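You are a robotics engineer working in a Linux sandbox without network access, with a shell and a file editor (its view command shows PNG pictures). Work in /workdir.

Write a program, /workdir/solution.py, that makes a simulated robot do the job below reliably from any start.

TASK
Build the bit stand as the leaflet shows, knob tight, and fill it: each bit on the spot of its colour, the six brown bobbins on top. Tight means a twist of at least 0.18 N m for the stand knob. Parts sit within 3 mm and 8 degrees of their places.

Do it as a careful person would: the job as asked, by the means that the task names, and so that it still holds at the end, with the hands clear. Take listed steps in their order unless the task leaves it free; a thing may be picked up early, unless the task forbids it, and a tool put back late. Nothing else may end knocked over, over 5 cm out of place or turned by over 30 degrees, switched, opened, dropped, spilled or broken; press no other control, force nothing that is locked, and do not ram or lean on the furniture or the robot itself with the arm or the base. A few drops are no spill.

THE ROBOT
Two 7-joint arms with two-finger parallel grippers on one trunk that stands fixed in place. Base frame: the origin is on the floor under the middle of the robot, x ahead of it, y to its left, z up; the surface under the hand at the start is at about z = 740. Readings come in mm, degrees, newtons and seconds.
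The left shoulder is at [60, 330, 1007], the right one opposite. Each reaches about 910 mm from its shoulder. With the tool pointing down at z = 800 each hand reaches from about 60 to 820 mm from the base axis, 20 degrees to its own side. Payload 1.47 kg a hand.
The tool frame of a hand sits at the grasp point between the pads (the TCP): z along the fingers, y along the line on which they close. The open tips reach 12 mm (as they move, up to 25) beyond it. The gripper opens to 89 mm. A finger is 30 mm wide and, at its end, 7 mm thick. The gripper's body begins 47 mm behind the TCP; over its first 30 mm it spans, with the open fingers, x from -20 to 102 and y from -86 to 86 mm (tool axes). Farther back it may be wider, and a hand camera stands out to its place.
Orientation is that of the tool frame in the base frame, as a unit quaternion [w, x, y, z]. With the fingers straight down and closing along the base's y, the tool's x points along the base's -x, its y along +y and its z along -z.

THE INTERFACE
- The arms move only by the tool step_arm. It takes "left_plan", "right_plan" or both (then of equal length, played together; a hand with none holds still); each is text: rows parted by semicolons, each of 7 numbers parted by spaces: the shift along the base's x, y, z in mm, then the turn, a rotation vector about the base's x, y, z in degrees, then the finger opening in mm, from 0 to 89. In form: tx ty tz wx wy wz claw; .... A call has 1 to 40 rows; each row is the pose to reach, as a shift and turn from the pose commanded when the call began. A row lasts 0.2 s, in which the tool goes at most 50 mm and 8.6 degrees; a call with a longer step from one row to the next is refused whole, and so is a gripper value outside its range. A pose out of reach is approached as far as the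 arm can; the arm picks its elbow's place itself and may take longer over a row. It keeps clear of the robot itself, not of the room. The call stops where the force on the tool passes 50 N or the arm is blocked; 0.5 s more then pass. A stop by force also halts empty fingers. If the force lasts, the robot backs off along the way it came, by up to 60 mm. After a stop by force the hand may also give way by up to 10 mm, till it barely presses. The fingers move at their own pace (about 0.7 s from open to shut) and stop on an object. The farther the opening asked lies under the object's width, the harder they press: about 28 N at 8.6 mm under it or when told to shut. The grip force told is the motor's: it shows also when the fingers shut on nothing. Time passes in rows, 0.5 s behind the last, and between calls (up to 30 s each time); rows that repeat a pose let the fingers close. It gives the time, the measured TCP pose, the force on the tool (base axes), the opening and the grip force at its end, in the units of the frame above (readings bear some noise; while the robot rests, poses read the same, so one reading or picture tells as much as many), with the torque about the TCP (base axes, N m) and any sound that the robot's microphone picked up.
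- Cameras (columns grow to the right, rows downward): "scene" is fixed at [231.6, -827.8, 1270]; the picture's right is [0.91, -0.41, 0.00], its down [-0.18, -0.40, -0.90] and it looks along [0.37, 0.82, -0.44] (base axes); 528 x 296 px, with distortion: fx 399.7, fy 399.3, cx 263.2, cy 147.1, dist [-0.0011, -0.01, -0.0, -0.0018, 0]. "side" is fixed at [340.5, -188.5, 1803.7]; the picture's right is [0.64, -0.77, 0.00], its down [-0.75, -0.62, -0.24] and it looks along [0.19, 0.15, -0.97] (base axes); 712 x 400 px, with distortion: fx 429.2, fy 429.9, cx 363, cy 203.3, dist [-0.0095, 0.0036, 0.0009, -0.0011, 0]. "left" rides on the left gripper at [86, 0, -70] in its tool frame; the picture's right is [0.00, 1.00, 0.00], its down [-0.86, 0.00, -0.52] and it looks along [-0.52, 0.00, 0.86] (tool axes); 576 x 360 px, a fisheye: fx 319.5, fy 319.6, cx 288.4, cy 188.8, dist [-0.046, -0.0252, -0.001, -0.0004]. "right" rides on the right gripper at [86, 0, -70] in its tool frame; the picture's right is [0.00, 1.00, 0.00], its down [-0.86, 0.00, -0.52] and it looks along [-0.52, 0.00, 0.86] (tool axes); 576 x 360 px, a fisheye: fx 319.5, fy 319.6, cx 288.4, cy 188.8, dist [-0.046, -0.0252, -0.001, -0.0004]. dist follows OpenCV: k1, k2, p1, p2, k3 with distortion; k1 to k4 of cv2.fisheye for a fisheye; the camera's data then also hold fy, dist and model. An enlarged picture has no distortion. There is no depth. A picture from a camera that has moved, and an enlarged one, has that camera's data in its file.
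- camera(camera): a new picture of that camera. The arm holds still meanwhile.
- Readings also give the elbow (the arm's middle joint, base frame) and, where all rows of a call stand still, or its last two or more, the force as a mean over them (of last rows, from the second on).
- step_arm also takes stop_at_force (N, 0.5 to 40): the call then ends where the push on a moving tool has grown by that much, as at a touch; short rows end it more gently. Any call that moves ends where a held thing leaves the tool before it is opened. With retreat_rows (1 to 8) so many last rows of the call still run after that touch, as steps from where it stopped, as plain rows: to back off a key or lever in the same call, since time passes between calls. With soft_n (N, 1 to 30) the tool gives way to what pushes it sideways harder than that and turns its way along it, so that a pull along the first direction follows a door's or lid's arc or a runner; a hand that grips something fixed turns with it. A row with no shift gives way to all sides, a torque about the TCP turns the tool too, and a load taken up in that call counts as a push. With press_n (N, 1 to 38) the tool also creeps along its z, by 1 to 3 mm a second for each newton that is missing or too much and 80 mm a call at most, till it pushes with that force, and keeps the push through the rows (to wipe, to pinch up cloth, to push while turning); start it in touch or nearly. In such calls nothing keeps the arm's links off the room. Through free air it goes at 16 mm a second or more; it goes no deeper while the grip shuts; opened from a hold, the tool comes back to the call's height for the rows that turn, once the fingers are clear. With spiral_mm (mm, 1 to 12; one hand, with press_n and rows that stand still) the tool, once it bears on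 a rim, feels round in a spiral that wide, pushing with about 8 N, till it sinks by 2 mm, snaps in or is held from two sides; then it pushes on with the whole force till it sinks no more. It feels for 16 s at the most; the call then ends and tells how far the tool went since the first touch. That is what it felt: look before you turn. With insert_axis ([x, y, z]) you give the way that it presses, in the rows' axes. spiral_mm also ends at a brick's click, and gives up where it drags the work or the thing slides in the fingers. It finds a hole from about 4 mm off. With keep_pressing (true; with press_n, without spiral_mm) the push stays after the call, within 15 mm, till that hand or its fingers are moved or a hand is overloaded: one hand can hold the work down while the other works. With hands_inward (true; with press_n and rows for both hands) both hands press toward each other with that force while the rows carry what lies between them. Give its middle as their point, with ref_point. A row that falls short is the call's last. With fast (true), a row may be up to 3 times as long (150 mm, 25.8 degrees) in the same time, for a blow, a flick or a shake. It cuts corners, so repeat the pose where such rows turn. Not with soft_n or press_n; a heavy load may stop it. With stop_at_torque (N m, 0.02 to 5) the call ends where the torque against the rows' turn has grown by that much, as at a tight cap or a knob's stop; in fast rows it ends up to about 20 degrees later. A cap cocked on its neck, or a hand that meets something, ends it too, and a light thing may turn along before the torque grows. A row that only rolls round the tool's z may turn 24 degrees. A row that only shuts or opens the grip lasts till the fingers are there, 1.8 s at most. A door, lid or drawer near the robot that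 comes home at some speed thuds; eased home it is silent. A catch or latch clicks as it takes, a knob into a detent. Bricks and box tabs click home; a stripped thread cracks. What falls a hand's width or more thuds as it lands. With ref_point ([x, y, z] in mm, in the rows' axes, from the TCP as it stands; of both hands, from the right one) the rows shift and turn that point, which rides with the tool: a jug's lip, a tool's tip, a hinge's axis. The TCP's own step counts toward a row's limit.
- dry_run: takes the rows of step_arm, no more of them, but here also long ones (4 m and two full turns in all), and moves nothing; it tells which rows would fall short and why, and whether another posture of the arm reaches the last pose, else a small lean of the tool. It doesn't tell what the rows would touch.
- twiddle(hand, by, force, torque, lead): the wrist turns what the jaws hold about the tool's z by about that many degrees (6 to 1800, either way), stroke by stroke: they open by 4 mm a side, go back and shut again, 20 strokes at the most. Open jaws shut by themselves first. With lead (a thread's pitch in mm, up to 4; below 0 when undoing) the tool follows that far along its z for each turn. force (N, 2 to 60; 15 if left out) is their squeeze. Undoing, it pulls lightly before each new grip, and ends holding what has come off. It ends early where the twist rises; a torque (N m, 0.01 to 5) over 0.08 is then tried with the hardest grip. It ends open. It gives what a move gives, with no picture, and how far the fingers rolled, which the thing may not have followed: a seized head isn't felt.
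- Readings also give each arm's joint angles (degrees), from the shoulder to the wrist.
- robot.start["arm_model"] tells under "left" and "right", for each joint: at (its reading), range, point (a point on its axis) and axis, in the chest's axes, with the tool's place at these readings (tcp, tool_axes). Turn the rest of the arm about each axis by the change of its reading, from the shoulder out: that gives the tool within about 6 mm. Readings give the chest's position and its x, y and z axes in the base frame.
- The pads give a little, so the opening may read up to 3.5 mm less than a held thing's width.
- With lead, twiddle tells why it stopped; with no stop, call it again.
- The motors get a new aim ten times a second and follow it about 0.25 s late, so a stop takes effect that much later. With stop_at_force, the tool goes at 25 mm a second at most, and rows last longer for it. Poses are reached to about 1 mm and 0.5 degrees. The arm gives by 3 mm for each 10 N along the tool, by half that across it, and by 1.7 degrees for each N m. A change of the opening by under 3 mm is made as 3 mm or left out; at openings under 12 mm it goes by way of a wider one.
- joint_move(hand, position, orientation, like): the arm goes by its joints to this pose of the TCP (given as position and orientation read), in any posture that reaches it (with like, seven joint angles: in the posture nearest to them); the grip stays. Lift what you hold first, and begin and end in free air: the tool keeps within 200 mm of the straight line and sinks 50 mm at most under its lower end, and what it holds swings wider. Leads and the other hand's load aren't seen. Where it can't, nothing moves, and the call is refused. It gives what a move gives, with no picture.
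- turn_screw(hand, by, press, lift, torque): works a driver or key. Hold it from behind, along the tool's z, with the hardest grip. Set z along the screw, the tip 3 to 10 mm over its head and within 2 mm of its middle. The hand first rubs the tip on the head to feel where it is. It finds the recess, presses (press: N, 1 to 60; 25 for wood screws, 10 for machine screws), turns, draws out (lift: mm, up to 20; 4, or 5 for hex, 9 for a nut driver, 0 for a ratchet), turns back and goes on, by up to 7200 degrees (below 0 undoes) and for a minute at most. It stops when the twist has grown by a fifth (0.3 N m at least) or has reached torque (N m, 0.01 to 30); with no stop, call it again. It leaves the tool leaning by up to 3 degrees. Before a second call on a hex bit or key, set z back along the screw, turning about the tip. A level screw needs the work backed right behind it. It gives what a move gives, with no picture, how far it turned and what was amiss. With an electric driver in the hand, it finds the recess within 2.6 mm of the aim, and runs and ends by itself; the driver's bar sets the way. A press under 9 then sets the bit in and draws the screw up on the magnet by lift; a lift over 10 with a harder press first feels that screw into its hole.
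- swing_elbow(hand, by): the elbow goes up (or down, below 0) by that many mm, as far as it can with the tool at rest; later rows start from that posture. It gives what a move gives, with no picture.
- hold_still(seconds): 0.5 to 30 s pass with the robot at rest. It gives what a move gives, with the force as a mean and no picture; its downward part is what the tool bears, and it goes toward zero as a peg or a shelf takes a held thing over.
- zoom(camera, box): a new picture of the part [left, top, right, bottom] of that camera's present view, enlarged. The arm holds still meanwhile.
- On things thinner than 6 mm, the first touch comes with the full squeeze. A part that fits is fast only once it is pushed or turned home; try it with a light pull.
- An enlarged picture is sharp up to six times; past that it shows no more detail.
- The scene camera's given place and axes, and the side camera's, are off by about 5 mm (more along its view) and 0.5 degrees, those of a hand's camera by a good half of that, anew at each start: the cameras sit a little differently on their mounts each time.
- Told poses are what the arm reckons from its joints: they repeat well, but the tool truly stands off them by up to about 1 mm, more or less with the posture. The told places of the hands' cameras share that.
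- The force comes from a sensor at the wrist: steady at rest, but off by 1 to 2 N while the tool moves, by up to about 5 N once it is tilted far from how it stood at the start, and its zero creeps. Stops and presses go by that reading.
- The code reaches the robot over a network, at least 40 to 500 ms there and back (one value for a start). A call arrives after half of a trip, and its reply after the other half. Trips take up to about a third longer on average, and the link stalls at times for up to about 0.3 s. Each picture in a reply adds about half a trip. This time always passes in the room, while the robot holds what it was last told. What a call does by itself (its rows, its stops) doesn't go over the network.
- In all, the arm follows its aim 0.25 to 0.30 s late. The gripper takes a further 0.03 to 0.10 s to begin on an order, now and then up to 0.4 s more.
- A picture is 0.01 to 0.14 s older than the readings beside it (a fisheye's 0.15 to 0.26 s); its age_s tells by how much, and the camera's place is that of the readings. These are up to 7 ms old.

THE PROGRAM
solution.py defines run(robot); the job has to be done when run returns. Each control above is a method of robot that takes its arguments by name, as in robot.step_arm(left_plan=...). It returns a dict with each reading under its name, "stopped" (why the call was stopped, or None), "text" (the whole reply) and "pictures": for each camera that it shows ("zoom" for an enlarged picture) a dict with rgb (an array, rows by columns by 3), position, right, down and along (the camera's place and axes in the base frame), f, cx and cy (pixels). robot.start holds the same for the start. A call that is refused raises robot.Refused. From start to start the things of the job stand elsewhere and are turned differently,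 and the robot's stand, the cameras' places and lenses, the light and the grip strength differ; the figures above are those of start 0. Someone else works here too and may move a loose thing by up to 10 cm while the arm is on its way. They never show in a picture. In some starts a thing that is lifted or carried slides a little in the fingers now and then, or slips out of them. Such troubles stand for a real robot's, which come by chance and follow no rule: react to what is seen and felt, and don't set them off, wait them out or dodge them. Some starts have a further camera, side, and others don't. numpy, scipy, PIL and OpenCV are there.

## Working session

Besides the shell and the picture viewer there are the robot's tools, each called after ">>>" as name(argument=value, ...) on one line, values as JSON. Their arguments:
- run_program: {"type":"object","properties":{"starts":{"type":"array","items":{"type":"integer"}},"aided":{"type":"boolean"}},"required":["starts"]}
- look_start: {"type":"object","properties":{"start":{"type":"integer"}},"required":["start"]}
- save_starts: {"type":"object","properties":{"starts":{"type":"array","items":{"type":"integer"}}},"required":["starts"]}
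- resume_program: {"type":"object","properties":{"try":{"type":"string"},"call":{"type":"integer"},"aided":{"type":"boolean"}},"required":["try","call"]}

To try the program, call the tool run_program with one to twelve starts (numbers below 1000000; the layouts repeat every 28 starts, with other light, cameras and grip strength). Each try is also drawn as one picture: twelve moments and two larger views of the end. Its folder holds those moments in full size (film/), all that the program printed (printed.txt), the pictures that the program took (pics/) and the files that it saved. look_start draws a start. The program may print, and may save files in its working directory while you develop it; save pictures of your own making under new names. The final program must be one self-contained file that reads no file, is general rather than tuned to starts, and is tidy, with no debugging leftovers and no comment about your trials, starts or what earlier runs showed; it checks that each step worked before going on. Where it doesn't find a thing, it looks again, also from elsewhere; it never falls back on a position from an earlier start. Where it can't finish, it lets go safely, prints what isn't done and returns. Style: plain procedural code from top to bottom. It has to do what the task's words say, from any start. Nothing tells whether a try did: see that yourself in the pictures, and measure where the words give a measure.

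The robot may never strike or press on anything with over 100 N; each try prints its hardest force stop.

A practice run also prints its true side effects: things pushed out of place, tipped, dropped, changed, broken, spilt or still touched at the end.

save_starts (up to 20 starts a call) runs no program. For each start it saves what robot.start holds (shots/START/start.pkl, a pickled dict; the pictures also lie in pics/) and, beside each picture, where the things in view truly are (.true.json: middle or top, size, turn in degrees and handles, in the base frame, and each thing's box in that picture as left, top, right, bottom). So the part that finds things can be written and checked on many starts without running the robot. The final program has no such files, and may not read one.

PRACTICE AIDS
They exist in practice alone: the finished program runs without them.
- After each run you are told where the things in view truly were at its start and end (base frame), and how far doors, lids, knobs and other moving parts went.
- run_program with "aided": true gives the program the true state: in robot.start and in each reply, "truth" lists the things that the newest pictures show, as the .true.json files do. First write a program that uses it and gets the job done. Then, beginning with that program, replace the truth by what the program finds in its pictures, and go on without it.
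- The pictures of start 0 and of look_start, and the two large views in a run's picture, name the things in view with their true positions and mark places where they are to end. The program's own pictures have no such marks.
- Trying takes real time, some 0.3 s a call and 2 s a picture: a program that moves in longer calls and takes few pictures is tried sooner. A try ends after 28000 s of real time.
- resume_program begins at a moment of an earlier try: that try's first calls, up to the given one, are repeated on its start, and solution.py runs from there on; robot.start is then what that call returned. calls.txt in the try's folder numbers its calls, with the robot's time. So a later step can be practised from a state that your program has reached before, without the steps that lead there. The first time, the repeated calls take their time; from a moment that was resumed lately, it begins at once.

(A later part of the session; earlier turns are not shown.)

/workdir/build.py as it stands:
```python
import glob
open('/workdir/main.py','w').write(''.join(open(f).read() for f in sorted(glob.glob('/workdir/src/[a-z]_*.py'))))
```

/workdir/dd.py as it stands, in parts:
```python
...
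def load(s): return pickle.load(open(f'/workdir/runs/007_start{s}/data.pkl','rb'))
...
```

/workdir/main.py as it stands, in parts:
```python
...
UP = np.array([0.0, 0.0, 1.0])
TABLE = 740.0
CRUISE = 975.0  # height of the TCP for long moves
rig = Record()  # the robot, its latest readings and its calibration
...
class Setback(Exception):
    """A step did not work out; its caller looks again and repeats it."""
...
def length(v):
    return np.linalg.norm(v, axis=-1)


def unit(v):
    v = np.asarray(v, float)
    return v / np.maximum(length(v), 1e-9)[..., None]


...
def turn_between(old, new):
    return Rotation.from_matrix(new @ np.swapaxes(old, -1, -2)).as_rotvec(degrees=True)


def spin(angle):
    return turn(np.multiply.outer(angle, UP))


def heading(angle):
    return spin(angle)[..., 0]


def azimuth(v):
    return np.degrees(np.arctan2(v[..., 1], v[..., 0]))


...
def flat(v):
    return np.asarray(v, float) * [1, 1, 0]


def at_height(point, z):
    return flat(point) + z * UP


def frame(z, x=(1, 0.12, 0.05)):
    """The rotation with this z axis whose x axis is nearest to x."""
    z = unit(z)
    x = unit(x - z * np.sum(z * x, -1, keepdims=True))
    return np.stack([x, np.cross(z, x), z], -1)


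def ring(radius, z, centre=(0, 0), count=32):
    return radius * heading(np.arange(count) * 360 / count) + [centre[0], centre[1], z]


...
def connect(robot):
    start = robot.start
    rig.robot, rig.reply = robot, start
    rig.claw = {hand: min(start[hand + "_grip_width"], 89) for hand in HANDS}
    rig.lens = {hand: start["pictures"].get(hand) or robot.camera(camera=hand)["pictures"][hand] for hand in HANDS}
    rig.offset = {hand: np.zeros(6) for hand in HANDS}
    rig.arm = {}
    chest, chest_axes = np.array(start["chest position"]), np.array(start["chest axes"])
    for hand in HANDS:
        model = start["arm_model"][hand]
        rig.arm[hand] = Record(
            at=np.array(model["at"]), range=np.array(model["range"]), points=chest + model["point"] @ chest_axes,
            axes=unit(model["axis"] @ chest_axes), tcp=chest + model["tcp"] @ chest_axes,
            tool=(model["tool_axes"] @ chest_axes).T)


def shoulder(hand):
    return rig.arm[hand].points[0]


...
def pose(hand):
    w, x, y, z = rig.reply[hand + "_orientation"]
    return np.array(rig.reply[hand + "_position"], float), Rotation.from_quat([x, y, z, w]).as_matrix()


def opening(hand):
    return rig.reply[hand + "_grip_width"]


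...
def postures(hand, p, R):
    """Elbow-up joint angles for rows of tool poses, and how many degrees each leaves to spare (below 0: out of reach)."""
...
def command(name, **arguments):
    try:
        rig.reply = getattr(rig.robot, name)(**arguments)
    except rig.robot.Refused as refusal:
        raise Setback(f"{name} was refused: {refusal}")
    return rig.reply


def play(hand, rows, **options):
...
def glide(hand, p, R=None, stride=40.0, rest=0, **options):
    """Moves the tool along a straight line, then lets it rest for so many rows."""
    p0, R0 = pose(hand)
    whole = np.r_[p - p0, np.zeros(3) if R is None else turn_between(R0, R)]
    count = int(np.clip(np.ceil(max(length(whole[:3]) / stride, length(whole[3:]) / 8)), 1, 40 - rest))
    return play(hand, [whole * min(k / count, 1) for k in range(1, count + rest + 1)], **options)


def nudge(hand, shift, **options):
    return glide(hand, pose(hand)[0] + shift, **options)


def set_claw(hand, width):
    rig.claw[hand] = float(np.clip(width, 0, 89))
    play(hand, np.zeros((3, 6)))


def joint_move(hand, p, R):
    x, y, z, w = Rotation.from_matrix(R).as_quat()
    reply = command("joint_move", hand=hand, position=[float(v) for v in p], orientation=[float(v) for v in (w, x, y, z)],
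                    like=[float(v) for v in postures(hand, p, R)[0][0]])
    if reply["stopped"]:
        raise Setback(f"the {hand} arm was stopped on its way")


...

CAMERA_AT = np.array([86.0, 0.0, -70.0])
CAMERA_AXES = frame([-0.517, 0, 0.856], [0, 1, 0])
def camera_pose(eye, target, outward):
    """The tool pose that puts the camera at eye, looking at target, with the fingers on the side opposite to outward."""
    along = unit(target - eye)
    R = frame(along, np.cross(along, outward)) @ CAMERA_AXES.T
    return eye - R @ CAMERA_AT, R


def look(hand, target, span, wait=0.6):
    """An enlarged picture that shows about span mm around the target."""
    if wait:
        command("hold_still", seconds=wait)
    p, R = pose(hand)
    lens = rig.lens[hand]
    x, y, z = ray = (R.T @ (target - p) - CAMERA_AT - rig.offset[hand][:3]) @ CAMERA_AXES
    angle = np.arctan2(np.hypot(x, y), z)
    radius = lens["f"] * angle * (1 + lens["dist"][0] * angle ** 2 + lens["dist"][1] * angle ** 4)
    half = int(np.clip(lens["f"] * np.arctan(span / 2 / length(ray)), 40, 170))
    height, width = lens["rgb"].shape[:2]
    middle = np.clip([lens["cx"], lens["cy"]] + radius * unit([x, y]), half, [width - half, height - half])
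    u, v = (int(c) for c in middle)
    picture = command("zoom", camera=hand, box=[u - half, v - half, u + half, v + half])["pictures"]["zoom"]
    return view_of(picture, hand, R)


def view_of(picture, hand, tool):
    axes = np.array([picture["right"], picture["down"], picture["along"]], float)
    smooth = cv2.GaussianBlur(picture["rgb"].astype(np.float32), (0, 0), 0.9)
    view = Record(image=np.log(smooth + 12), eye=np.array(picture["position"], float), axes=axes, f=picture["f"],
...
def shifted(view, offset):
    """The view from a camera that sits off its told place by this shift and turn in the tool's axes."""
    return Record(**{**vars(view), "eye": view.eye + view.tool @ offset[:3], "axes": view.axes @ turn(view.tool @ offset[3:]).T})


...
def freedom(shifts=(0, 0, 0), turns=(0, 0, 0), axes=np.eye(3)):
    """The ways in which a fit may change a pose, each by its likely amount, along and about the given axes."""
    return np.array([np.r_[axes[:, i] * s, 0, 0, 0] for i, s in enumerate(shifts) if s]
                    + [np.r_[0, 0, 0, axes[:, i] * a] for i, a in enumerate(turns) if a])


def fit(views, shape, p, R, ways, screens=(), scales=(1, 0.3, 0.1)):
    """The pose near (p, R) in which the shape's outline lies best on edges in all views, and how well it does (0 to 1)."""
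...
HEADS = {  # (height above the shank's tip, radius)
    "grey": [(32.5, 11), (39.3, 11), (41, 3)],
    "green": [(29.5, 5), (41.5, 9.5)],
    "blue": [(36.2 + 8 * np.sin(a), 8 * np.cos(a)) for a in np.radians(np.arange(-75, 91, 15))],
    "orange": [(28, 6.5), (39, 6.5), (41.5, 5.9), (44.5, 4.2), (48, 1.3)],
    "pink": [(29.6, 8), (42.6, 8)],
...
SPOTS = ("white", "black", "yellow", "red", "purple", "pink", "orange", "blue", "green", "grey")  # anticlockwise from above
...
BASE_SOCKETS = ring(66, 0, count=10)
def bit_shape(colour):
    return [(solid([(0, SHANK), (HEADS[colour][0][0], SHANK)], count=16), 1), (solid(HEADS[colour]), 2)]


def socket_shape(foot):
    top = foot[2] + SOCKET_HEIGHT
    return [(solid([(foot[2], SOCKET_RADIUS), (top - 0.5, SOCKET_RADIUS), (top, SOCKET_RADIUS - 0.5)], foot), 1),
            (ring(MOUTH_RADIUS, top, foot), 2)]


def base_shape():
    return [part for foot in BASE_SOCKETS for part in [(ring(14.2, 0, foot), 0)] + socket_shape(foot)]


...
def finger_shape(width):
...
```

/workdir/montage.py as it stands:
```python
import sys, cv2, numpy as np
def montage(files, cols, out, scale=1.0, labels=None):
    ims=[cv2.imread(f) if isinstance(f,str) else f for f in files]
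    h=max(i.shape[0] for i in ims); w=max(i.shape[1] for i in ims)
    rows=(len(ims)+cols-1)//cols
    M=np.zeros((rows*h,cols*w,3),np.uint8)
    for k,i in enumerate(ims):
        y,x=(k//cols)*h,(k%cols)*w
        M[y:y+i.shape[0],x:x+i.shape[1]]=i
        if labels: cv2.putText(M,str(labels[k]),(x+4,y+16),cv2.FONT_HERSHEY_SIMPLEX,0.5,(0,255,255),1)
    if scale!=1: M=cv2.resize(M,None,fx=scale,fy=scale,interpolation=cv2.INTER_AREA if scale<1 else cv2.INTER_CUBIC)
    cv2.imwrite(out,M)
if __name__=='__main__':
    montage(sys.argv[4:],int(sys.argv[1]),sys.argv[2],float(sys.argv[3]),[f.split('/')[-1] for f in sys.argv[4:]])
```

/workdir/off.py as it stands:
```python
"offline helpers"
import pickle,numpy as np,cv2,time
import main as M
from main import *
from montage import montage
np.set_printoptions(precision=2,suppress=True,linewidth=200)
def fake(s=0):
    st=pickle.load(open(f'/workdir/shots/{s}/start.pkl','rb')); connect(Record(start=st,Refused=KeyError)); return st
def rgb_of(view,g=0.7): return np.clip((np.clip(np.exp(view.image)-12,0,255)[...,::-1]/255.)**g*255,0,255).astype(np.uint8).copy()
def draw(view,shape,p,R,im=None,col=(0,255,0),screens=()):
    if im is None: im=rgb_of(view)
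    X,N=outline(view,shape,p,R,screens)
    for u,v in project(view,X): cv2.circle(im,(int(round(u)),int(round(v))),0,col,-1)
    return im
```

```bash
cd /workdir && python - <<'EOF'
import re
f='src/c_eye.py'; s=open(f).read()
s=s.replace('CAMERA_AT = np.array([86.0, 0.0, -70.0])','CAMERA_AT = np.array([86.3, 0.0, -69.8])')
s=s.replace('''    return view_of(picture, hand, R)


def view_of(picture, hand, tool):
    axes = np.array([picture["right"], picture["down"], picture["along"]], float)
''','''    return view_of(picture, hand)


def view_of(picture, hand):
    axes = np.array([picture["right"], picture["down"], picture["along"]], float)
    tool = axes.T @ CAMERA_AXES.T
''')
open(f,'w').write(s)
EOF
python build.py
cat > dev.py <<'EOF'
"dev harness: logs calls, keeps views"
import sys,os,time,pickle,traceback
import numpy as np,cv2
import main as M
from off import draw,rgb_of
np.set_printoptions(precision=2,suppress=True,linewidth=220)
class Proxy:
    def __init__(s,r): s._r=r; s.start=r.start; s.Refused=r.Refused; s.n=0; s.verbose=True
    def __getattr__(s,name):
        f=getattr(s._r,name)
        def g(**k):
            t=time.time(); s.n+=1
            try: r=f(**k)
            except s.Refused as e:
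                print(f'   #{s.n} {name} REFUSED {e}'); raise
            h=k.get('hand') or k.get('camera') or ('left' if 'left_plan' in k else 'right' if 'right_plan' in k else None)
            if name not in('zoom','hold_still','camera','dry_run') and s.verbose:
                o={a:b for a,b in k.items() if a not in('hand','left_plan','right_plan','orientation','like','position')}
                n=k[h+'_plan'].count(';')+1 if name=='step_arm' else ''
                print(f"   #{s.n} {name} {h[0]}{n} {o or ''} t{r['t']:.0f} p{np.array(r[h+'_position'])} w{r[h+'_grip_width']} g{r[h+'_gripper_force']} F{np.array(r[h+'_ft_force'])} J{np.array(r[h+'_joint angles']).round().astype(int)}",('STOP '+str(r['stopped'])) if r['stopped'] else '', '|'.join(l for l in r['text'].split('\n') if not l.startswith(('left_','right_','t:','chest')))[:400])
            return r
        return g
def begin(robot):
    tag=os.path.basename(os.getcwd())
    sys.stdout=open('log.txt','w',buffering=1)
    return Proxy(robot)
def keep(name,im):
    os.makedirs('dbg',exist_ok=True); keep.n=getattr(keep,'n',0)+1
    cv2.imwrite(f'dbg/{keep.n:03d}_{name}.jpg',im,[cv2.IMWRITE_JPEG_QUALITY,90])
NAME={'barrel stone':'pink','bullet stone':'orange','ball stone':'blue','cup stone':'green','saucer stone':'grey','felt cone':'white','rubber point':'black','bristle wheel':'yellow','flap wheel':'red','buffing wheel':'purple','sanding bobbin':'brown'}
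def true_pose(t):
    a=np.radians(t['yaw']-90); tl=np.radians(t['tilt']); z=np.array([np.cos(a)*np.sin(tl),np.sin(a)*np.sin(tl),np.cos(tl)])
    return np.array(t['centre'])-z*t['size'][2]/2,M.frame(z)
def truths(s):
    import glob,json
    seen={}
    for f in glob.glob(f'/workdir/shots/{s}/**/*.true.json',recursive=True):
        d=json.load(open(f))
        for t in (d if isinstance(d,list) else d['things']): seen[t['name'],tuple(t['centre'])]=t
    return list(seen.values())
def start_no(): return int(os.path.basename(os.getcwd()).split('start')[1].split('_')[0])
EOF
cat > solution.py <<'EOF'
import sys; sys.path.insert(0,'/workdir')
from dev import *
from main import *
GRIP={'grey':36,'green':39.5,'blue':36.2,'orange':33.5,'pink':36,'purple':36.2,'red':36.3,'yellow':37,'black':34.5,'white':32,'brown':35.3}
def travel(h,p,R):
    p0,R0=pose(h)
    if p0[2]<CRUISE-10: glide(h,at_height(p0,CRUISE))
    joint_move(h,at_height(p,max(p[2],CRUISE)),R)
    if p[2]<CRUISE-1: glide(h,p,R)
def fingercal(h):
    out=[]
    for w in (60,24):
        set_claw(h,w); p,R=pose(h); v=look(h,p+R@[0,0,8],w+45); out.append((v,opening(h)))
    v,w=out[-1]
    p1,R1,sc=fit([v],finger_shape(w),v.tcp,v.tool,freedom((4,4,4),axes=v.tool))
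    p1,R1,sc=fit([v],finger_shape(w),p1,R1,freedom((1,1,1),(.4,.4,.4),axes=v.tool))
    off=np.r_[R1.T@(v.eye-p1)-CAMERA_AT,v.tool.T@turn_between(R1,v.tool)]
    print('cal',h,off,sc); return off,out
def stereo(h,c,tip,Rb,ways=(4,4)):
    mid=tip+Rb[:,2]*25; out=unit(flat(mid-shoulder(h))); vs=[]
    for k in (-1,1):
        travel(h,*camera_pose(at_height(mid,1080)+k*70*np.cross(UP,out)-out*30,mid,out)); vs.append(look(h,mid,95))
    p,R,sc=fit(vs,bit_shape(c),tip,Rb,np.vstack([freedom((ways[0],ways[0],1.5)),freedom(turns=(ways[1],ways[1],0),axes=Rb)]))
    print('stereo',c,p,R[:,2],'%.2f'%sc,'moved',p-tip); keep('stereo',np.hstack([draw(v,bit_shape(c),p,R) for v in vs]))
    return p,R,vs
def inhand(h,c,tipt,Rt,tag):
    p,R=pose(h); v=look(h,p+R@(tipt+Rt[:,2]*18),75)
    p1,R1,sc=fit([v],bit_shape(c),v.tcp+v.tool@(tipt+Rt[:,2]*35)-v.tool@Rt[:,2]*35,v.tool@Rt,np.vstack([freedom((1,1,1),axes=v.tool),freedom(turns=(3,3,0),axes=v.tool@Rt)]))
    t2,R2=v.tool.T@(p1-v.tcp),v.tool.T@R1
    print(tag,c,'tip',t2,'axis',R2[:,2],'%.2f'%sc,'change',t2-tipt,'%.1f deg'%np.degrees(length(R2[:,2]-Rt[:,2])),'w',opening(h))
    return t2,R2,v,draw(v,bit_shape(c),p1,R1)
def run(robot):
    robot=begin(robot); connect(robot); s=start_no(); T=truths(s); data={}
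    b=[t for t in T if 'base' in t['name']][0]; bp=at_height(b['centre'],770); bR=spin(b['yaw']+90)
    joint_move('right',*camera_pose(np.array([420,-520,1120.]),np.array([420,-520,750.]),[1,0,0]))
    h='left'
    joint_move(h,*camera_pose(np.array([400,150,1080.]),np.array([400,150,750.]),[1,0,0]))
    off,data['fing']=fingercal(h)
    out=unit(flat(bp-shoulder(h))); R=frame(out*0.4-UP,UP); vs=[]
    for a in (0,110,-110):
        joint_move(h,bp-R[:,2]*225,R@spin(a)); vs.append(look(h,bp,180))
    data['roll']=vs; data['base']=(bp,bR); pickle.dump(data,open('cal.pkl','wb'))
    rig.offset[h]=off; vs=[shifted(v,off) for v in vs]
    bp,bR,sc=fit(vs,base_shape(),bp,bR,freedom((2,2,2),(0,0,1))); print('base',bp,azimuth(bR[:,0]),sc)
    bits=[(NAME[t['name']],*true_pose(t)) for t in T if t['name'] in NAME]
    want={0:['pink','blue','grey','white'],2:['green','yellow','purple','orange'],4:['red','black','brown','green'],6:['yellow','orange','red','purple']}[s]
    for c in want:
      try:
        cand=[x for x in bits if x[0]==c and x[1][1]>-60]
        if not cand: continue
        _,tip,Rb=cand[0]; r=max(x[1] for x in HEADS[c]); print('=====',c,tip,Rb[:,2])
        tip,Rb,_=stereo(h,c,tip,Rb,(2,3)); ax=Rb[:,2]; g=tip+ax*GRIP[c]
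        if abs(ax[2])>0.3: continue
        opts=[frame(-UP*np.cos(np.radians(a))+k*unit(flat(ax))*np.sin(np.radians(a)),m*ax) for a in (0,20) for k in (1,-1) for m in (1,-1)]
        opts=[(R,g-R@[0,0,23.5-r+1.5+(abs(R[2,2])<0.99)*2]) for R in opts]; R,p=[(R,p) for R,p in opts if postures(h,p,R)[1][0]>15 and postures(h,at_height(p,CRUISE),R)[1][0]>10][0]
        set_claw(h,2*r+8); travel(h,p+UP*40,R); glide(h,p,R,stop_at_force=5); set_claw(h,0)
        tt,Rt=R.T@(tip-p),R.T@Rb; nudge(h,UP*60)
        tt,Rt,v,im=inhand(h,c,tt,Rt,'first'); keep('first_'+c,im)
        # stage
        az=240; axw=-heading(az); Rs=spin(azimuth(axw)-azimuth(ax))@R; gs=np.array([400,50,TABLE+r+0.5]); ps=gs-Rs@(tt+Rt[:,2]*GRIP[c])
        if postures(h,ps,Rs)[1][0]<8: print('cannot stage',postures(h,ps,Rs)); az=45; axw=-heading(az); Rs=spin(azimuth(axw)-azimuth(ax))@R; ps=gs-Rs@(tt+Rt[:,2]*GRIP[c])
        travel(h,ps+UP*10,Rs); glide(h,ps-UP*4,Rs,stop_at_force=2); p,R=pose(h); tip,Rb=p+R@tt,R@Rt
        set_claw(h,2*r+10); nudge(h,UP*50)
        tip,Rb,vs=stereo(h,c,tip,Rb,(4,8)); ax=Rb[:,2]; g=tip+ax*GRIP[c]; print('head centre over table %.2f r %.1f'%(g[2]-TABLE,r))
        R=frame(-unit(flat(ax))*0.866-UP*0.5,UP); drop=g[2]-TABLE-25.9
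        gt=drop*np.array([0.866,0,-0.5])+(11.5+min(r-6,3)*-0.5)*np.array([0.5,0,0.866]); p=g-R@gt; print('grip point',gt)
        set_claw(h,2*r+8); travel(h,p+UP*25,R)
        v=look(h,tip+ax*25,75); tip2,Rb2,sc=fit(vs+[v],bit_shape(c),tip,Rb,np.vstack([freedom((1,1,1)),freedom(turns=(1,1,0),axes=Rb)])); print('hover',tip2-tip,sc); keep('hover_'+c,draw(v,bit_shape(c),tip2,Rb2))
        tip,Rb=tip2,Rb2; p=tip+Rb[:,2]*GRIP[c]-R@gt
        glide(h,p,R,stop_at_force=4); v=look(h,tip+ax*20,75); keep('pre_'+c,draw(v,bit_shape(c),tip,Rb)); tt,Rt=v.tool.T@(tip-v.tcp),v.tool.T@Rb
        set_claw(h,0); nudge(h,UP*60)
        tt,Rt,v,im=inhand(h,c,tt,Rt,'second'); keep('second_'+c,im)
        k=SPOTS.index(c) if c in SPOTS else 1; foot=bp+bR@BASE_SOCKETS[k]; mouth=foot+UP*12
        Rz=np.array([spin(a)@frame(Rt[:,2],[1,0,0]).T for a in range(0,360,10)]); P=mouth+UP*5-Rz@tt
        sp=np.minimum(postures(h,P,Rz)[1],postures(h,at_height(P,CRUISE),Rz)[1]); away=np.array([-(R[:,2]@unit(foot-bp)) for R in Rz])
        i=np.argmax(np.minimum(sp,20)+10*away); R,p=Rz[i],P[i]; print('lean az',azimuth(R[:,2]),'spare',sp[i],'away',away[i])
        travel(h,p+UP*5,R)
        for it in range(2):
            tt,Rt,v,im=inhand(h,c,tt,Rt,'over')
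            scr=[pts@(v.tool@Rt).T+v.tcp+v.tool@tt for pts,_ in bit_shape(c)]
            f2,_,sc=fit([v],[(ring(14.2,0),0)]+socket_shape([0,0,0]),foot,np.eye(3),freedom((1.5,1.5,0.01)),screens=scr); print('socket',f2-foot,sc); foot=f2; mouth=foot+UP*12
            keep('over_'+c,draw(v,socket_shape([0,0,0]),foot,np.eye(3),im,(0,0,255),scr))
            d=mouth+UP*(3 if it==0 else 1.5)-(v.tcp+v.tool@tt); print('shift',d); nudge(h,d)
        p0=pose(h)[0]; nudge(h,-UP*17,stride=2,stop_at_force=3); print('sank',p0-pose(h)[0]-UP*1.5)
        tt,Rt,v,im=inhand(h,c,tt,Rt,'down'); keep('down_'+c,im); print('tip vs foot',v.tcp+v.tool@tt-foot)
        set_claw(h,2*r+6); v=look(h,foot+UP*22,75); nudge(h,UP*50); v2=look(h,foot+UP*22,75)
        p1,R1,sc=fit([v,v2],bit_shape(c),foot,np.eye(3),freedom((1,1,3),(3,3,0))); print('placed',p1-foot,R1[:,2],sc); keep('placed_'+c,np.hstack([draw(x,bit_shape(c),p1,R1) for x in (v,v2)]))
      except Exception: print(traceback.format_exc())
EOF
python -c "import solution"
```

```text
(no output)
```

>>> run_program(starts=[0,2], aided=true)

```text
start 0: the program crashed; ended at 11 s after 5 calls; force stops 0; side effects: none; picture: runs/009_start0/film.png
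truly, at the start (base frame, mm): bit stand base middle [615.0, -40.0, 809.0], turned -90.0 degrees; barrel stone middle [554.0, 76.0, 757.0], turned 167.0 degrees; bullet stone middle [590.0, 103.0, 759.0], turned -130.0 degrees; ball stone middle [751.0, 193.0, 754.0], turned -73.0 degrees; cup stone middle [734.0, -34.0, 755.0], turned -76.0 degrees; saucer stone middle [683.0, 159.0, 760.0], turned -172.0 degrees; felt cone middle [725.0, 283.0, 756.0], turned 85.0 degrees; rubber point middle [758.0, 103.0, 755.0], turned -151.0 degrees; bristle wheel middle [624.0, 259.0, 763.0], turned -147.0 degrees; flap wheel middle [578.0, 304.0, 758.0], turned 150.0 degrees; buffing wheel middle [720.0, 142.0, 760.0], turned 78.0 degrees; turned spacer middle [534.0, -290.0, 764.0], turned -26.0 degrees; upper tier middle [493.0, -209.0, 778.0], turned 89.0 degrees; sanding bobbin middle [621.0, 104.0, 759.0], turned 147.0 degrees; sanding bobbin middle [589.0, -175.0, 755.0], turned 33.0 degrees; sanding bobbin middle [686.0, -279.0, 755.0], turned 21.0 degrees
truly, at the end (base frame, mm): bit stand base middle [615.0, -40.0, 809.0], turned -90.0 degrees; barrel stone middle [554.0, 76.0, 757.0], turned 167.0 degrees; bullet stone middle [590.0, 103.0, 759.0], turned -130.0 degrees; ball stone middle [751.0, 193.0, 754.0], turned -73.0 degrees; cup stone middle [734.0, -34.0, 755.0], turned -76.0 degrees; saucer stone middle [683.0, 159.0, 760.0], turned -172.0 degrees; felt cone middle [725.0, 283.0, 756.0], turned 85.0 degrees; rubber point middle [758.0, 103.0, 755.0], turned -151.0 degrees; bristle wheel middle [624.0, 259.0, 763.0], turned -147.0 degrees; flap wheel middle [578.0, 304.0, 758.0], turned 150.0 degrees; buffing wheel middle [720.0, 142.0, 760.0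], turned 78.0 degrees; turned spacer middle [534.0, -290.0, 764.0], turned -26.0 degrees; upper tier middle [493.0, -209.0, 778.0], turned 89.0 degrees; sanding bobbin middle [621.0, 104.0, 759.0], turned 147.0 degrees; sanding bobbin middle [589.0, -175.0, 755.0], turned 33.0 degrees; sanding bobbin middle [686.0, -279.0, 755.0], turned 21.0 degrees
Traceback (most recent call last):
  File "solution.py", line 38, in run
    off,data['fing']=fingercal(h)
                     ~~~~~~~~~^^^
  File "solution.py", line 13, in fingercal
    set_claw(h,w); p,R=pose(h); v=look(h,p+R@[0,0,8],w+45); out.append((v,opening(h)))
                                                                          ~~~~~~~^^^
  File "/workdir/main.py", line 119, in opening
    return rig.reply[hand + "_grip_width"]
           ~~~~~~~~~^^^^^^^^^^^^^^^^^^^^^^
KeyError: 'left_grip_width'

start 2: the program crashed; ended at 9 s after 5 calls; force stops 0; side effects: none; picture: runs/009_start2/film.png
truly, at the start (base frame, mm): bit stand base middle [620.0, -40.0, 809.0], turned -90.0 degrees; barrel stone middle [689.0, 116.0, 757.0], turned 14.0 degrees; bullet stone middle [745.0, -25.0, 755.0], turned 89.0 degrees; ball stone middle [616.0, 270.0, 758.0], turned -169.0 degrees; cup stone middle [592.0, 95.0, 774.0], turned -90.0 degrees; saucer stone middle [744.0, 98.0, 760.0], turned -87.0 degrees; felt cone middle [750.0, 202.0, 756.0], turned -152.0 degrees; rubber point middle [557.0, 168.0, 755.0], turned -72.0 degrees; bristle wheel middle [710.0, 217.0, 759.0], turned -66.0 degrees; flap wheel middle [585.0, 305.0, 758.0], turned -174.0 degrees; buffing wheel middle [718.0, 149.0, 760.0], turned -88.0 degrees; turned spacer middle [491.0, -310.0, 764.0], turned -163.0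 degrees; upper tier middle [520.0, -220.0, 778.0], turned 107.0 degrees; sanding bobbin middle [684.0, -155.0, 755.0], turned -178.0 degrees; sanding bobbin middle [731.0, -163.0, 755.0], turned 168.0 degrees; sanding bobbin middle [741.0, -323.0, 755.0], turned -6.0 degrees
truly, at the end (base frame, mm): bit stand base middle [620.0, -40.0, 809.0], turned -90.0 degrees; barrel stone middle [689.0, 116.0, 757.0], turned 14.0 degrees; bullet stone middle [745.0, -25.0, 755.0], turned 89.0 degrees; ball stone middle [616.0, 270.0, 758.0], turned -169.0 degrees; cup stone middle [592.0, 95.0, 774.0], turned -90.0 degrees; saucer stone middle [744.0, 98.0, 760.0], turned -87.0 degrees; felt cone middle [750.0, 202.0, 756.0], turned -152.0 degrees; rubber point middle [557.0, 168.0, 755.0], turned -72.0 degrees; bristle wheel middle [710.0, 217.0, 759.0], turned -66.0 degrees; flap wheel middle [585.0, 305.0, 758.0], turned -174.0 degrees; buffing wheel middle [718.0, 149.0, 760.0], turned -88.0 degrees; turned spacer middle [491.0, -310.0, 764.0], turned -163.0 degrees; upper tier middle [520.0, -220.0, 778.0], turned 107.0 degrees; sanding bobbin middle [684.0, -155.0, 755.0], turned -178.0 degrees; sanding bobbin middle [731.0, -163.0, 755.0], turned 168.0 degrees; sanding bobbin middle [741.0, -323.0, 755.0], turned -6.0 degrees
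Traceback (most recent call last):
  File "solution.py", line 38, in run
    off,data['fing']=fingercal(h)
                     ~~~~~~~~~^^^
  File "solution.py", line 13, in fingercal
    set_claw(h,w); p,R=pose(h); v=look(h,p+R@[0,0,8],w+45); out.append((v,opening(h)))
                                                                          ~~~~~~~^^^
  File "/workdir/main.py", line 119, in opening
    return rig.reply[hand + "_grip_width"]
           ~~~~~~~~~^^^^^^^^^^^^^^^^^^^^^^
KeyError: 'left_grip_width'
```

```bash
cd /workdir && python - <<'EOF'
f='src/b_arm.py'; s=open(f).read()
s=s.replace('''        rig.reply = getattr(rig.robot, name)(**arguments)
    except rig.robot.Refused as refusal:
        raise Setback(f"{name} was refused: {refusal}")
    return rig.reply
''','''        reply = getattr(rig.robot, name)(**arguments)
    except rig.robot.Refused as refusal:
        raise Setback(f"{name} was refused: {refusal}")
    rig.readings.update(reply)
    return reply
''').replace('rig.robot, rig.reply = robot, start','rig.robot, rig.readings = robot, dict(start)').replace('rig.reply[','rig.readings[')
open(f,'w').write(s)
EOF
python build.py
```

```text
(no output)
```

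>>> run_program(starts=[0,2], aided=true)

```text
start 0: the program ran to its end; ended at 332 s after 248 calls; force stops 0; side effects: none; picture: runs/010_start0/film.png
truly, at the start (base frame, mm): bit stand base middle [615.0, -40.0, 809.0], turned -90.0 degrees; barrel stone middle [554.0, 76.0, 757.0], turned 167.0 degrees; bullet stone middle [590.0, 103.0, 759.0], turned -130.0 degrees; ball stone middle [751.0, 193.0, 754.0], turned -73.0 degrees; cup stone middle [734.0, -34.0, 755.0], turned -76.0 degrees; saucer stone middle [683.0, 159.0, 760.0], turned -172.0 degrees; felt cone middle [725.0, 283.0, 756.0], turned 85.0 degrees; rubber point middle [758.0, 103.0, 755.0], turned -151.0 degrees; bristle wheel middle [624.0, 259.0, 763.0], turned -147.0 degrees; flap wheel middle [578.0, 304.0, 758.0], turned 150.0 degrees; buffing wheel middle [720.0, 142.0, 760.0], turned 78.0 degrees; turned spacer middle [534.0, -290.0, 764.0], turned -26.0 degrees; upper tier middle [493.0, -209.0, 778.0], turned 89.0 degrees; sanding bobbin middle [621.0, 104.0, 759.0], turned 147.0 degrees; sanding bobbin middle [589.0, -175.0, 755.0], turned 33.0 degrees; sanding bobbin middle [686.0, -279.0, 755.0], turned 21.0 degrees
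truly, at the end (base frame, mm): bit stand base middle [615.0, -40.0, 809.0], turned -90.0 degrees; barrel stone middle [459.0, -47.0, 757.0], turned -74.0 degrees; bullet stone middle [589.0, 101.0, 759.0], turned -129.0 degrees; ball stone middle [594.0, -103.0, 792.0], turned 115.0 degrees; cup stone middle [735.0, -35.0, 754.0], turned -76.0 degrees; saucer stone middle [719.0, -97.0, 756.0], turned -168.0 degrees; felt cone middle [680.0, -41.0, 794.0], turned 9.0 degrees; rubber point middle [756.0, 102.0, 755.0], turned -151.0 degrees; bristle wheel middle [622.0, 257.0, 763.0], turned -147.0 degrees; flap wheel middle [576.0, 305.0, 758.0], turned 150.0 degrees; buffing wheel middle [720.0, 139.0, 760.0], turned 78.0 degrees; turned spacer middle [534.0, -289.0, 764.0], turned -26.0 degrees; upper tier middle [493.0, -208.0, 778.0], turned 89.0 degrees; sanding bobbin middle [619.0, 104.0, 759.0], turned 149.0 degrees; sanding bobbin middle [587.0, -176.0, 755.0], turned 33.0 degrees; sanding bobbin middle [684.0, -280.0, 755.0], turned 21.0 degrees

start 2: the program ran to its end; ended at 176 s after 123 calls; force stops 1, the hardest at 50 N; side effects: bs purple is still touched; picture: runs/010_start2/film.png
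truly, at the start (base frame, mm): bit stand base middle [620.0, -40.0, 809.0], turned -90.0 degrees; barrel stone middle [689.0, 116.0, 757.0], turned 14.0 degrees; bullet stone middle [745.0, -25.0, 755.0], turned 89.0 degrees; ball stone middle [616.0, 270.0, 758.0], turned -169.0 degrees; cup stone middle [592.0, 95.0, 774.0], turned -90.0 degrees; saucer stone middle [744.0, 98.0, 760.0], turned -87.0 degrees; felt cone middle [750.0, 202.0, 756.0], turned -152.0 degrees; rubber point middle [557.0, 168.0, 755.0], turned -72.0 degrees; bristle wheel middle [710.0, 217.0, 759.0], turned -66.0 degrees; flap wheel middle [585.0, 305.0, 758.0], turned -174.0 degrees; buffing wheel middle [718.0, 149.0, 760.0], turned -88.0 degrees; turned spacer middle [491.0, -310.0, 764.0], turned -163.0 degrees; upper tier middle [520.0, -220.0, 778.0], turned 107.0 degrees; sanding bobbin middle [684.0, -155.0, 755.0], turned -178.0 degrees; sanding bobbin middle [731.0, -163.0, 755.0], turned 168.0 degrees; sanding bobbin middle [741.0, -323.0, 755.0], turned -6.0 degrees
truly, at the end (base frame, mm): bit stand base middle [620.0, -40.0, 809.0], turned -90.0 degrees; barrel stone middle [689.0, 116.0, 757.0], turned 16.0 degrees; bullet stone middle [745.0, -25.0, 755.0], turned 89.0 degrees; ball stone middle [616.0, 270.0, 758.0], turned -169.0 degrees; cup stone middle [592.0, 95.0, 774.0], turned -90.0 degrees; saucer stone middle [744.0, 98.0, 760.0], turned -87.0 degrees; felt cone middle [750.0, 202.0, 756.0], turned -152.0 degrees; rubber point middle [557.0, 168.0, 755.0], turned -72.0 degrees; bristle wheel middle [641.0, 23.0, 790.0], turned -5.0 degrees; flap wheel middle [585.0, 305.0, 758.0], turned -174.0 degrees; buffing wheel middle [391.0, 37.0, 960.0], turned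 148.0 degrees; turned spacer middle [491.0, -310.0, 764.0], turned -163.0 degrees; upper tier middle [520.0, -220.0, 778.0], turned 107.0 degrees; sanding bobbin middle [684.0, -155.0, 755.0], turned -178.0 degrees; sanding bobbin middle [731.0, -163.0, 755.0], turned 168.0 degrees; sanding bobbin middle [741.0, -323.0, 755.0], turned -6.0 degrees
```

```bash
cd /workdir && grep -v '^   #' runs/010_start0/log.txt; grep STOP runs/010_start0/log.txt | cut -c1-330; echo; grep -v '^   #' runs/010_start2/log.txt | cut -c1-200; grep STOP runs/010_start2/log.txt | cut -c1-330
```

```text
cal left [ 2.21  0.91 -4.97 -0.07  0.6   0.05] 0.6992513537406921
base [614.87 -40.94 768.15] -0.03840709749649159 0.7443597316741943
===== pink [549.16  55.05 757.  ] [0.22 0.97 0.  ]
stereo pink [549.46  54.14 756.71] [0.22 0.97 0.  ] 0.60 moved [ 0.3  -0.91 -0.29]
first pink tip [-36.95  -0.31  20.27] axis [1.   0.01 0.08] 0.71 change [-0.95 -0.31  3.14] 5.0 deg w 15.6
stereo pink [384.13  19.72 747.8 ] [ 0.51  0.86 -0.01] 0.61 moved [ 1.95  0.31 -0.97]
head centre over table 7.45 r 8.0
grip point [-10.73   0.    18.32]
hover [0.01 0.06 0.04] 0.49439525604248047
second pink tip [ 5.39 -0.44 50.6 ] axis [-0.51  0.02 -0.86] 0.74 change [-2.15 -0.41  0.68] 1.3 deg w 15.6
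lean az 3.200781896169065 spare 61.19804650502314 away 0.5064522079257966
over pink tip [ 2.76 -0.33 52.73] axis [-0.48  0.01 -0.88] 0.66 change [-2.63  0.11  2.14] 1.6 deg w 15.6
socket [2.71 0.16 0.  ] 0.7562230825424194
shift [-0.3   0.07 -6.33]
over pink tip [ 0.21 -0.26 56.1 ] axis [-0.51  0.01 -0.86] 0.73 change [-2.55  0.07  3.37] 1.9 deg w 15.6
socket [0.65 0.09 0.  ] 0.7401424050331116
shift [-3.56 -0.51 -0.32]
sank [-0.1  0.1 -0.5]
down pink tip [-0.54 -0.24 56.76] axis [-0.51  0.   -0.86] 0.72 change [-0.75  0.02  0.65] 0.4 deg w 15.6
tip vs foot [ 1.04  0.03 12.44]
placed [ 0.19  2.98 -2.31] [-0.03  0.07  1.  ] 0.3069099485874176
===== blue [771.65 199.31 749.8 ] [-0.94 -0.29  0.19]
stereo blue [772.52 198.49 749.38] [-0.93 -0.32  0.19] 0.66 moved [ 0.87 -0.82 -0.42]
first blue tip [-33.53   0.04  39.58] axis [ 0.91 -0.   -0.42] 0.69 change [-2.46  0.04  2.  ] 5.9 deg w 15.6
stereo blue [384.93  20.52 740.11] [0.49 0.85 0.19] 0.67 moved [ 2.69  2.06 -2.89]
head centre over table 6.87 r 8.0
grip point [-11.23   0.    18.61]
hover [ 0.2   0.02 -0.87] 0.5570056438446045
second blue tip [-0.62  0.62 53.91] axis [-0.36 -0.01 -0.93] 0.73 change [-0.58  0.41  0.78] 3.4 deg w 15.1
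lean az 37.46185806678602 spare 22.245486787404403 away 0.29808026178432323
over blue tip [-0.44  0.7  53.94] axis [-0.37 -0.02 -0.93] 0.74 change [0.18 0.08 0.03] 0.6 deg w 15.1
socket [1.63 1.92 0.  ] 0.7577335238456726
shift [ 2.3   2.29 -7.36]
over blue tip [-0.16  0.71 53.36] axis [-0.36 -0.02 -0.93] 0.73 change [ 0.27  0.01 -0.58] 0.5 deg w 15.1
socket [0.57 0.2  0.  ] 0.7776530385017395
shift [ 0.23  0.5  -1.8 ]
sank [ 0.1  0.6 10.8]
down blue tip [-0.04  0.66 53.66] axis [-0.38 -0.02 -0.93] 0.63 change [ 0.12 -0.05  0.3 ] 0.9 deg w 15.1
tip vs foot [ 0.05 -0.03  0.13]
placed [-0.49 -0.46  1.23] [-0.03 -0.02  1.  ] 0.6207582950592041
===== grey [685.85 138.7  760.  ] [-0.14  0.99  0.  ]
stereo grey [684.43 137.03 759.63] [-0.14  0.99  0.01] 0.53 moved [-1.42 -1.67 -0.37]
first grey tip [-35.2   -0.31  18.16] axis [1.   0.01 0.02] 0.67 change [ 0.8  -0.31  3.95] 1.8 deg w 21.1
stereo grey [382.65  17.97 751.19] [ 0.51  0.86 -0.01] 0.61 moved [ 0.73 -0.76  0.45]
head centre over table 10.93 r 11.0
grip point [-7.96  0.   16.14]
hover [ 0.11  0.01 -0.25] 0.5285678505897522
second grey tip [ 8.6  -0.39 47.59] axis [-0.49  0.01 -0.87] 0.71 change [-2.12 -0.32  0.31] 1.8 deg w 21.6
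lean az 21.378735324725415 spare 29.57246363710027 away -0.26153754356510006
over grey tip [ 7.46 -0.31 48.52] axis [-0.48  0.01 -0.88] 0.65 change [-1.13  0.08  0.93] 0.6 deg w 21.6
socket [2.31 1.3  0.  ] 0.7218134999275208
shift [ 1.74  1.39 -8.81]
over grey tip [ 5.39 -0.32 50.37] axis [-0.47  0.01 -0.89] 0.68 change [-2.08 -0.02  1.85] 0.8 deg w 21.6
socket [0.19 0.13 0.  ] 0.7146655321121216
shift [-1.36  0.81 -8.83]
sank [ 0.8  0.5 -0.6]
down grey tip [ 3.53 -0.3  51.91] axis [-0.45  0.01 -0.89] 0.70 change [-1.85  0.03  1.54] 0.8 deg w 21.6
tip vs foot [ 3.44 -0.22 20.81]
placed [ 0.75 -1.15  1.77] [ 0.06 -0.02  1.  ] 0.25092798471450806
===== white [701.09 285.09 756.  ] [ 1.   -0.09  0.  ]
stereo white [702.92 282.87 757.06] [ 0.99 -0.1  -0.02] 0.67 moved [ 1.83 -2.23  1.06]
first white tip [-33.11   2.21  15.9 ] axis [ 1.   -0.    0.02] 0.50 change [-1.12  2.21 -1.52] 0.1 deg w 11.2
stereo white [379.23  17.97 750.27] [ 0.53  0.84 -0.04] 0.64 moved [-5.13 -3.56  0.28]
head centre over table 9.01 r 7.0
grip point [-9.12  0.   17.97]
hover [ 0.52  0.1  -1.92] 0.5502392053604126
second white tip [ 4.77 -0.7  46.94] axis [-0.54  0.02 -0.84] 0.49 change [-1.3   0.64  1.06] 3.9 deg w 11.2
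lean az -97.33340508328108 spare 23.58632505411468 away 0.06838867682786078
over white tip [ 3.48 -0.98 47.11] axis [-0.5   0.02 -0.87] 0.60 change [-1.28 -0.29  0.16] 2.8 deg w 11.2
socket [-1.3 -2.7  0. ] 0.7512685060501099
shift [-1.66 -1.31 -9.06]
over white tip [ 2.11 -0.25 48.56] axis [-0.5  -0.   -0.87] 0.62 change [-1.37  0.74  1.45] 1.2 deg w 11.2
socket [ 0.18 -0.15  0.  ] 0.7792922854423523
shift [ 0.03  1.8  -0.31]
sank [-0.2 -0.4  0.9]
down white tip [ 1.2  -0.2  48.52] axis [-0.45 -0.01 -0.89] 0.63 change [-0.92  0.05 -0.04] 2.8 deg w 11.2
tip vs foot [-0.65 -0.23 11.86]
placed [0.08 1.67 2.38] [-0.01  0.06  1.  ] 0.5896915197372437
   #27 step_arm l1 {'stop_at_force': 5} t45 p[557.4  88.6 777.8] w24.0 g0.0 F[-0.1 -0.5  0.7] J[ 26  30   0 109   0  40 103] STOP stopped in row 1 (left hand): the force on the tool changed by as much as was asked; the commanded pose now lies on the row's line, as far along as the tool got left joints allow a turn about the tool
   #35 step_arm l1 {'stop_at_force': 2} t56 p[401.   51.3 768.9] w15.6 g28.0 F[-0.1  0.2 -0.1] J[ 33  16   6 135  -3  30 101] STOP stopped in row 1 (left hand): the force on the tool changed by as much as was asked; the commanded pose now lies on the row's line, as far along as the tool got left joints allow a turn about the too
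   #66 step_arm l9 {'stop_at_force': 3} t94 p[524.1 -41.5 829.2] w15.6 g28.0 F[0.  0.3 0.1] J[ 48  25  -7 116 -48  26 -96] STOP stopped in row 3 (left hand): the force on the tool changed by as much as was asked; the commanded pose now lies on the row's line, as far along as the tool got left joints allow a turn about the tool's
   #85 step_arm l2 {'stop_at_force': 5} t119 p[733.  184.5 777.6] w24.4 g0.0 F[-0.2  0.6  0.6] J[  17   46   -3   88  -17   31 -132] STOP stopped in row 2 (left hand): the force on the tool changed by as much as was asked; the commanded pose now lies on the row's line, as far along as the tool got left joints allow a turn about 
   #93 step_arm l1 {'stop_at_force': 2} t133 p[404.8  57.4 768.8] w15.6 g28.1 F[-0.3  0.3  0.1] J[ 29  16   3 134  36  34  61] STOP stopped in row 1 (left hand): the force on the tool changed by as much as was asked; the commanded pose now lies on the row's line, as far along as the tool got left joints allow a turn about the to
   #124 step_arm l9 {'stop_at_force': 3} t170 p[ 581.3 -113.7  818.3] w15.1 g28.0 F[-0.2  0.8  0.3] J[ 49  51  -4  69 -21  60 -83] STOP stopped in row 9 (left hand): the force on the tool changed by as much as was asked; the commanded pose now lies on the row's line, as far along as the tool got left joints allow a turn about th
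   #143 step_arm l1 {'stop_at_force': 5} t198 p[679.5 172.4 777.5] w30.0 g0.3 F[-0.5  0.3  0.3] J[ 15  46  -1  82   0  52 112] STOP stopped in row 1 (left hand): the force on the tool changed by as much as was asked; the commanded pose now lies on the row's line, as far along as the tool got left joints allow a turn about the to
   #151 step_arm l1 {'stop_at_force': 2} t209 p[399.8  49.1 768.8] w21.1 g28.2 F[-0.2  0.9  0. ] J[ 40  15  -1 135   1  29  99] STOP stopped in row 1 (left hand): the force on the tool changed by as much as was asked; the commanded pose now lies on the row's line, as far along as the tool got left joints allow a turn about the t
   #182 step_arm l9 {'stop_at_force': 3} t246 p[652.8 -87.1 835.6] w21.6 g28.6 F[-1.6 -0.4  0.6] J[  46   52   -7   68  -28   51 -102] STOP stopped in row 3 (left hand): the force on the tool changed by as much as was asked; the commanded pose now lies on the row's line, as far along as the tool got left joints allow a turn abou
   #209 step_arm l1 {'stop_at_force': 2} t284 p[398.8  51.3 766.1] w11.2 g27.7 F[-0.3  0.6  0.2] J[ 41  16  -2 136   0  29 100] STOP stopped in row 1 (left hand): the force on the tool changed by as much as was asked; the commanded pose now lies on the row's line, as far along as the tool got left joints allow a turn about the t
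   #240 step_arm l9 {'stop_at_force': 3} t325 p[682.7 -19.6 821.4] w11.2 g28.2 F[-0.7  0.1 -0.7] J[16 54  8 66 31 56 84] STOP stopped in row 3 (left hand): the force on the tool changed by as much as was asked; the commanded pose now lies on the row's line, as far along as the tool got left joints allow a turn about the tool's z

cal left [ 0.43 -0.31 -3.84 -0.24  0.11  0.12] 0.7207420468330383
base [620.24 -40.5  769.15] 0.06818068630724797 0.7748523354530334
===== green [592.  95. 753.] [-0. -0.  1.]
stereo green [591.7   94.29 752.64] [ 0.03 -0.    1.  ] 0.71 moved [-0.3  -0.71 -0.36]
===== yellow [728.73 225.34 759.  ] [-0.91 -0.41  0.  ]
stereo yellow [729.18 224.43 759.1 ] [-0.91 -0.41  0.  ] 0.67 moved [ 0.45 -0.91  0.1 ]
first yellow tip [-37.35   0.09  15.78] axis [ 1.    0.01 -0.  ] 0.58 change [-0.35  0.09  1.56] 0.6 deg w 20.9
stereo yellow [382.59  19.12 749.38] [ 0.5   0.87 -0.  ] 0.71 moved [0.81 0.63 0.03]
head centre over table 9.31 r 10.8
grip point [-9.36  0.   16.95]
hover [-0.05  0.25  0.06] 0.5540459752082825
second yellow tip [ 9.   -0.03 48.92] axis [-0.5  -0.   -0.86] 0.71 change [-0.81  0.58 -0.06] 0.6 deg w 20.2
lean az -110.07042770552836 spare 34.378322306639774 away 0.5040993214525193
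over yellow tip [ 8.09  0.03 49.64] axis [-0.5  -0.   -0.87] 0.70 change [-0.91  0.06  0.72] 0.3 deg w 20.2
socket [-0.82 -0.84  0.  ] 0.723045825958252
shift [-0.32 -0.09 -7.1 ]
over yellow tip [ 7.26  0.13 50.33] axis [-0.49 -0.02 -0.87] 0.69 change [-0.83  0.1   0.69] 0.9 deg w 20.2
socket [-0.31 -0.52  0.  ] 0.7477532029151917
shift [ 0.37  0.24 -1.61]
sank [ 0.7  0.8 11.3]
down yellow tip [ 5.04  0.38 52.2 ] axis [-0.48 -0.02 -0.88] 0.64 change [-2.22  0.25  1.87] 0.9 deg w 20.2
tip vs foot [-0.59 -3.69 -0.01]
placed [1.49 3.43 1.52] [ 0.   -0.02  1.  ] 0.6099070310592651
===== purple [738.49 149.72 760.  ] [-1.   -0.03  0.  ]
stereo purple [738.91 149.37 760.21] [-1.   -0.04 -0.02] 0.63 moved [ 0.42 -0.35  0.21]
first purple tip [35.76  0.27 12.73] axis [-1.   -0.04 -0.02] 0.33 change [-0.44  0.27 -0.66] 3.0 deg w 16.9
stereo purple [380.26  21.66 766.63] [ 0.52  0.77 -0.36] 0.54 moved [ 1.01  2.38 -1.56]
head centre over table 13.54 r 11.0
grip point [-5.7   0.   14.84]
hover [-0.01  0.2   0.54] 0.4753721058368683
second purple tip [20.3  -1.73 37.75] axis [-0.84  0.05 -0.54] 0.66 change [-1.52 -1.55  0.09] 7.0 deg w 21.2
lean az -53.93826230683846 spare 42.40432895247747 away 0.7981179724050106
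Traceback (most recent call last):
  File "/workdir/main.py", line 163, in command
    reply = getattr(rig.robot, name)(**arguments)
  File "/workdir/dev.py", line 13, in g
    try: r=f(**k)
           ~^^^^^
Refused: it found no way there; nothing moved

During handling of the above exception, another exception occurred:

Traceback (most recent call last):
  File "solution.py", line 77, in run
    travel(h,p+UP*5,R)
    ~~~~~~^^^^^^^^^^^^
  File "solution.py", line 8, in travel
    joint_move(h,at_height(p,max(p[2],CRUISE)),R)
    ~~~~~~~~~~^^^^^^^^^^^^^^^^^^^^^^^^^^^^^^^^^^^
  File "/workdir/main.py", line 195, in joint_move
    reply = command("joint_move", hand=hand, position=[float(v) for v in p], orientation=[float(v) for v in (w, x, y, z)],
  File "/workdir/main.py", line 165, in command
    raise Setback(f"{name} was refused: {refusal}")
main.Setback: joint_move was refused: it found no way there; nothing moved

===== orange [721.   -24.58 755.  ] [ 1.   -0.02  0.  ]
Traceback (most recent call last):
  File "/workdir/main.py", line 163, in command
    reply = getattr(rig.robot, name)(**arguments)
  File "/workdir/dev.py", line 13, in g
    try: r=f(**k)
           ~^^^^^
Refused: it found no way there; nothing moved

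During handling of the above exception, another exception occurred:

Traceback (most recent call last):
  File "solution.py", line 52, in run
    tip,Rb,_=stereo(h,c,tip,Rb,(2,3)); ax=Rb[:,2]; g=tip+ax*GRIP[c]
             ~~~~~~^^^^^^^^^^^^^^^^^^
  File "solution.py", line 22, in stereo
    travel(h,*camera_pose(at_height(mid,1080)+k*70*np.cross(UP,out)-out*30,mid,out)); vs.append(look(h,mid,95))
    ~~~~~~^^^^^^^^^^^^^^^^^^^^^^^^^^^^^^^^^^^^^^^^^^^^^^^^^^^^^^^^^^^^^^^^^^^^^^^^^^
  File "solution.py", line 8, in travel
    joint_move(h,at_height(p,max(p[2],CRUISE)),R)
    ~~~~~~~~~~^^^^^^^^^^^^^^^^^^^^^^^^^^^^^^^^^^^
  File "/workdir/main.py", line 195, in joint_move
    reply = command("joint_move", hand=hand, position=[float(v) for v in p], orientation=[float(v) for v in (w, x, y, z)],
  File "/workdir/main.py", line 165, in command
    raise Setback(f"{name} was refused: {refusal}")
main.Setback: joint_move was refused: it found no way there; nothing moved

   #41 step_arm l1 {'stop_at_force': 2} t67 p[400.3  50.9 765.2] w20.5 g28.0 F[-0.2  0.5  1.2] J[ 38  16   2 135  -1  29 100] STOP stopped in row 1 (left hand): the force on the tool changed by as much as was asked; the commanded pose now lies on the row's line, as far along as the tool got left joints allow a turn about the too
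   #56 step_arm l1 {'stop_at_force': 4} t90 p[405.   60.6 765.5] w29.2 g0.1 F[-0.2 -0.1  0. ] J[   9   33    5  122   60   68 -153] STOP stopped in row 1 (left hand): the force on the tool changed by as much as was asked; the commanded pose now lies on the row's line, as far along as the tool got left joints allow a turn about t
   #72 step_arm l9 {'stop_at_force': 3} t112 p[645.8  37.6 816.3] w20.2 g28.0 F[-0.8 -1.5  1. ] J[14 47  5 77 30 61 72] STOP stopped in row 9 (left hand): the force on the tool changed by as much as was asked; the commanded pose now lies on the row's line, as far along as the tool got left joints allow a turn about the tool's z 
   #91 step_arm l2 {'stop_at_force': 5} t135 p[703.4 147.5 788.1] w31.0 g0.0 F[0.2 0.4 0.2] J[16 51  0 71  1 58 18] STOP stopped in row 2 (left hand): the force on the tool changed by as much as was asked; the commanded pose now lies on the row's line, as far along as the tool got left joints allow a turn about the tool's z of: 
   #98 step_arm l6  t146 p[397.2  50.  780.8] w16.9 g27.7 F[-0.5  0.2  1.6] J[ 38  14   1 135  -1  32 -80] STOP stopped in row 6 (left hand): the force on the tool passed its limit at 50 N (the readings are from after the stop); the commanded pose is now the measured one left joints allow a turn about the tool's z of: [100.0, -3
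   #99 step_arm l1 {'stop_at_force': 2} t147 p[397.4  50.1 780.9] w16.9 g27.7 F[0.2 0.3 0.5] J[ 38  14   1 135  -1  32 -80] STOP stopped in row 1 (left hand): the force on the tool changed by as much as was asked; the commanded pose now lies on the row's line, as far along as the tool got left joints allow a turn about the tool'
```

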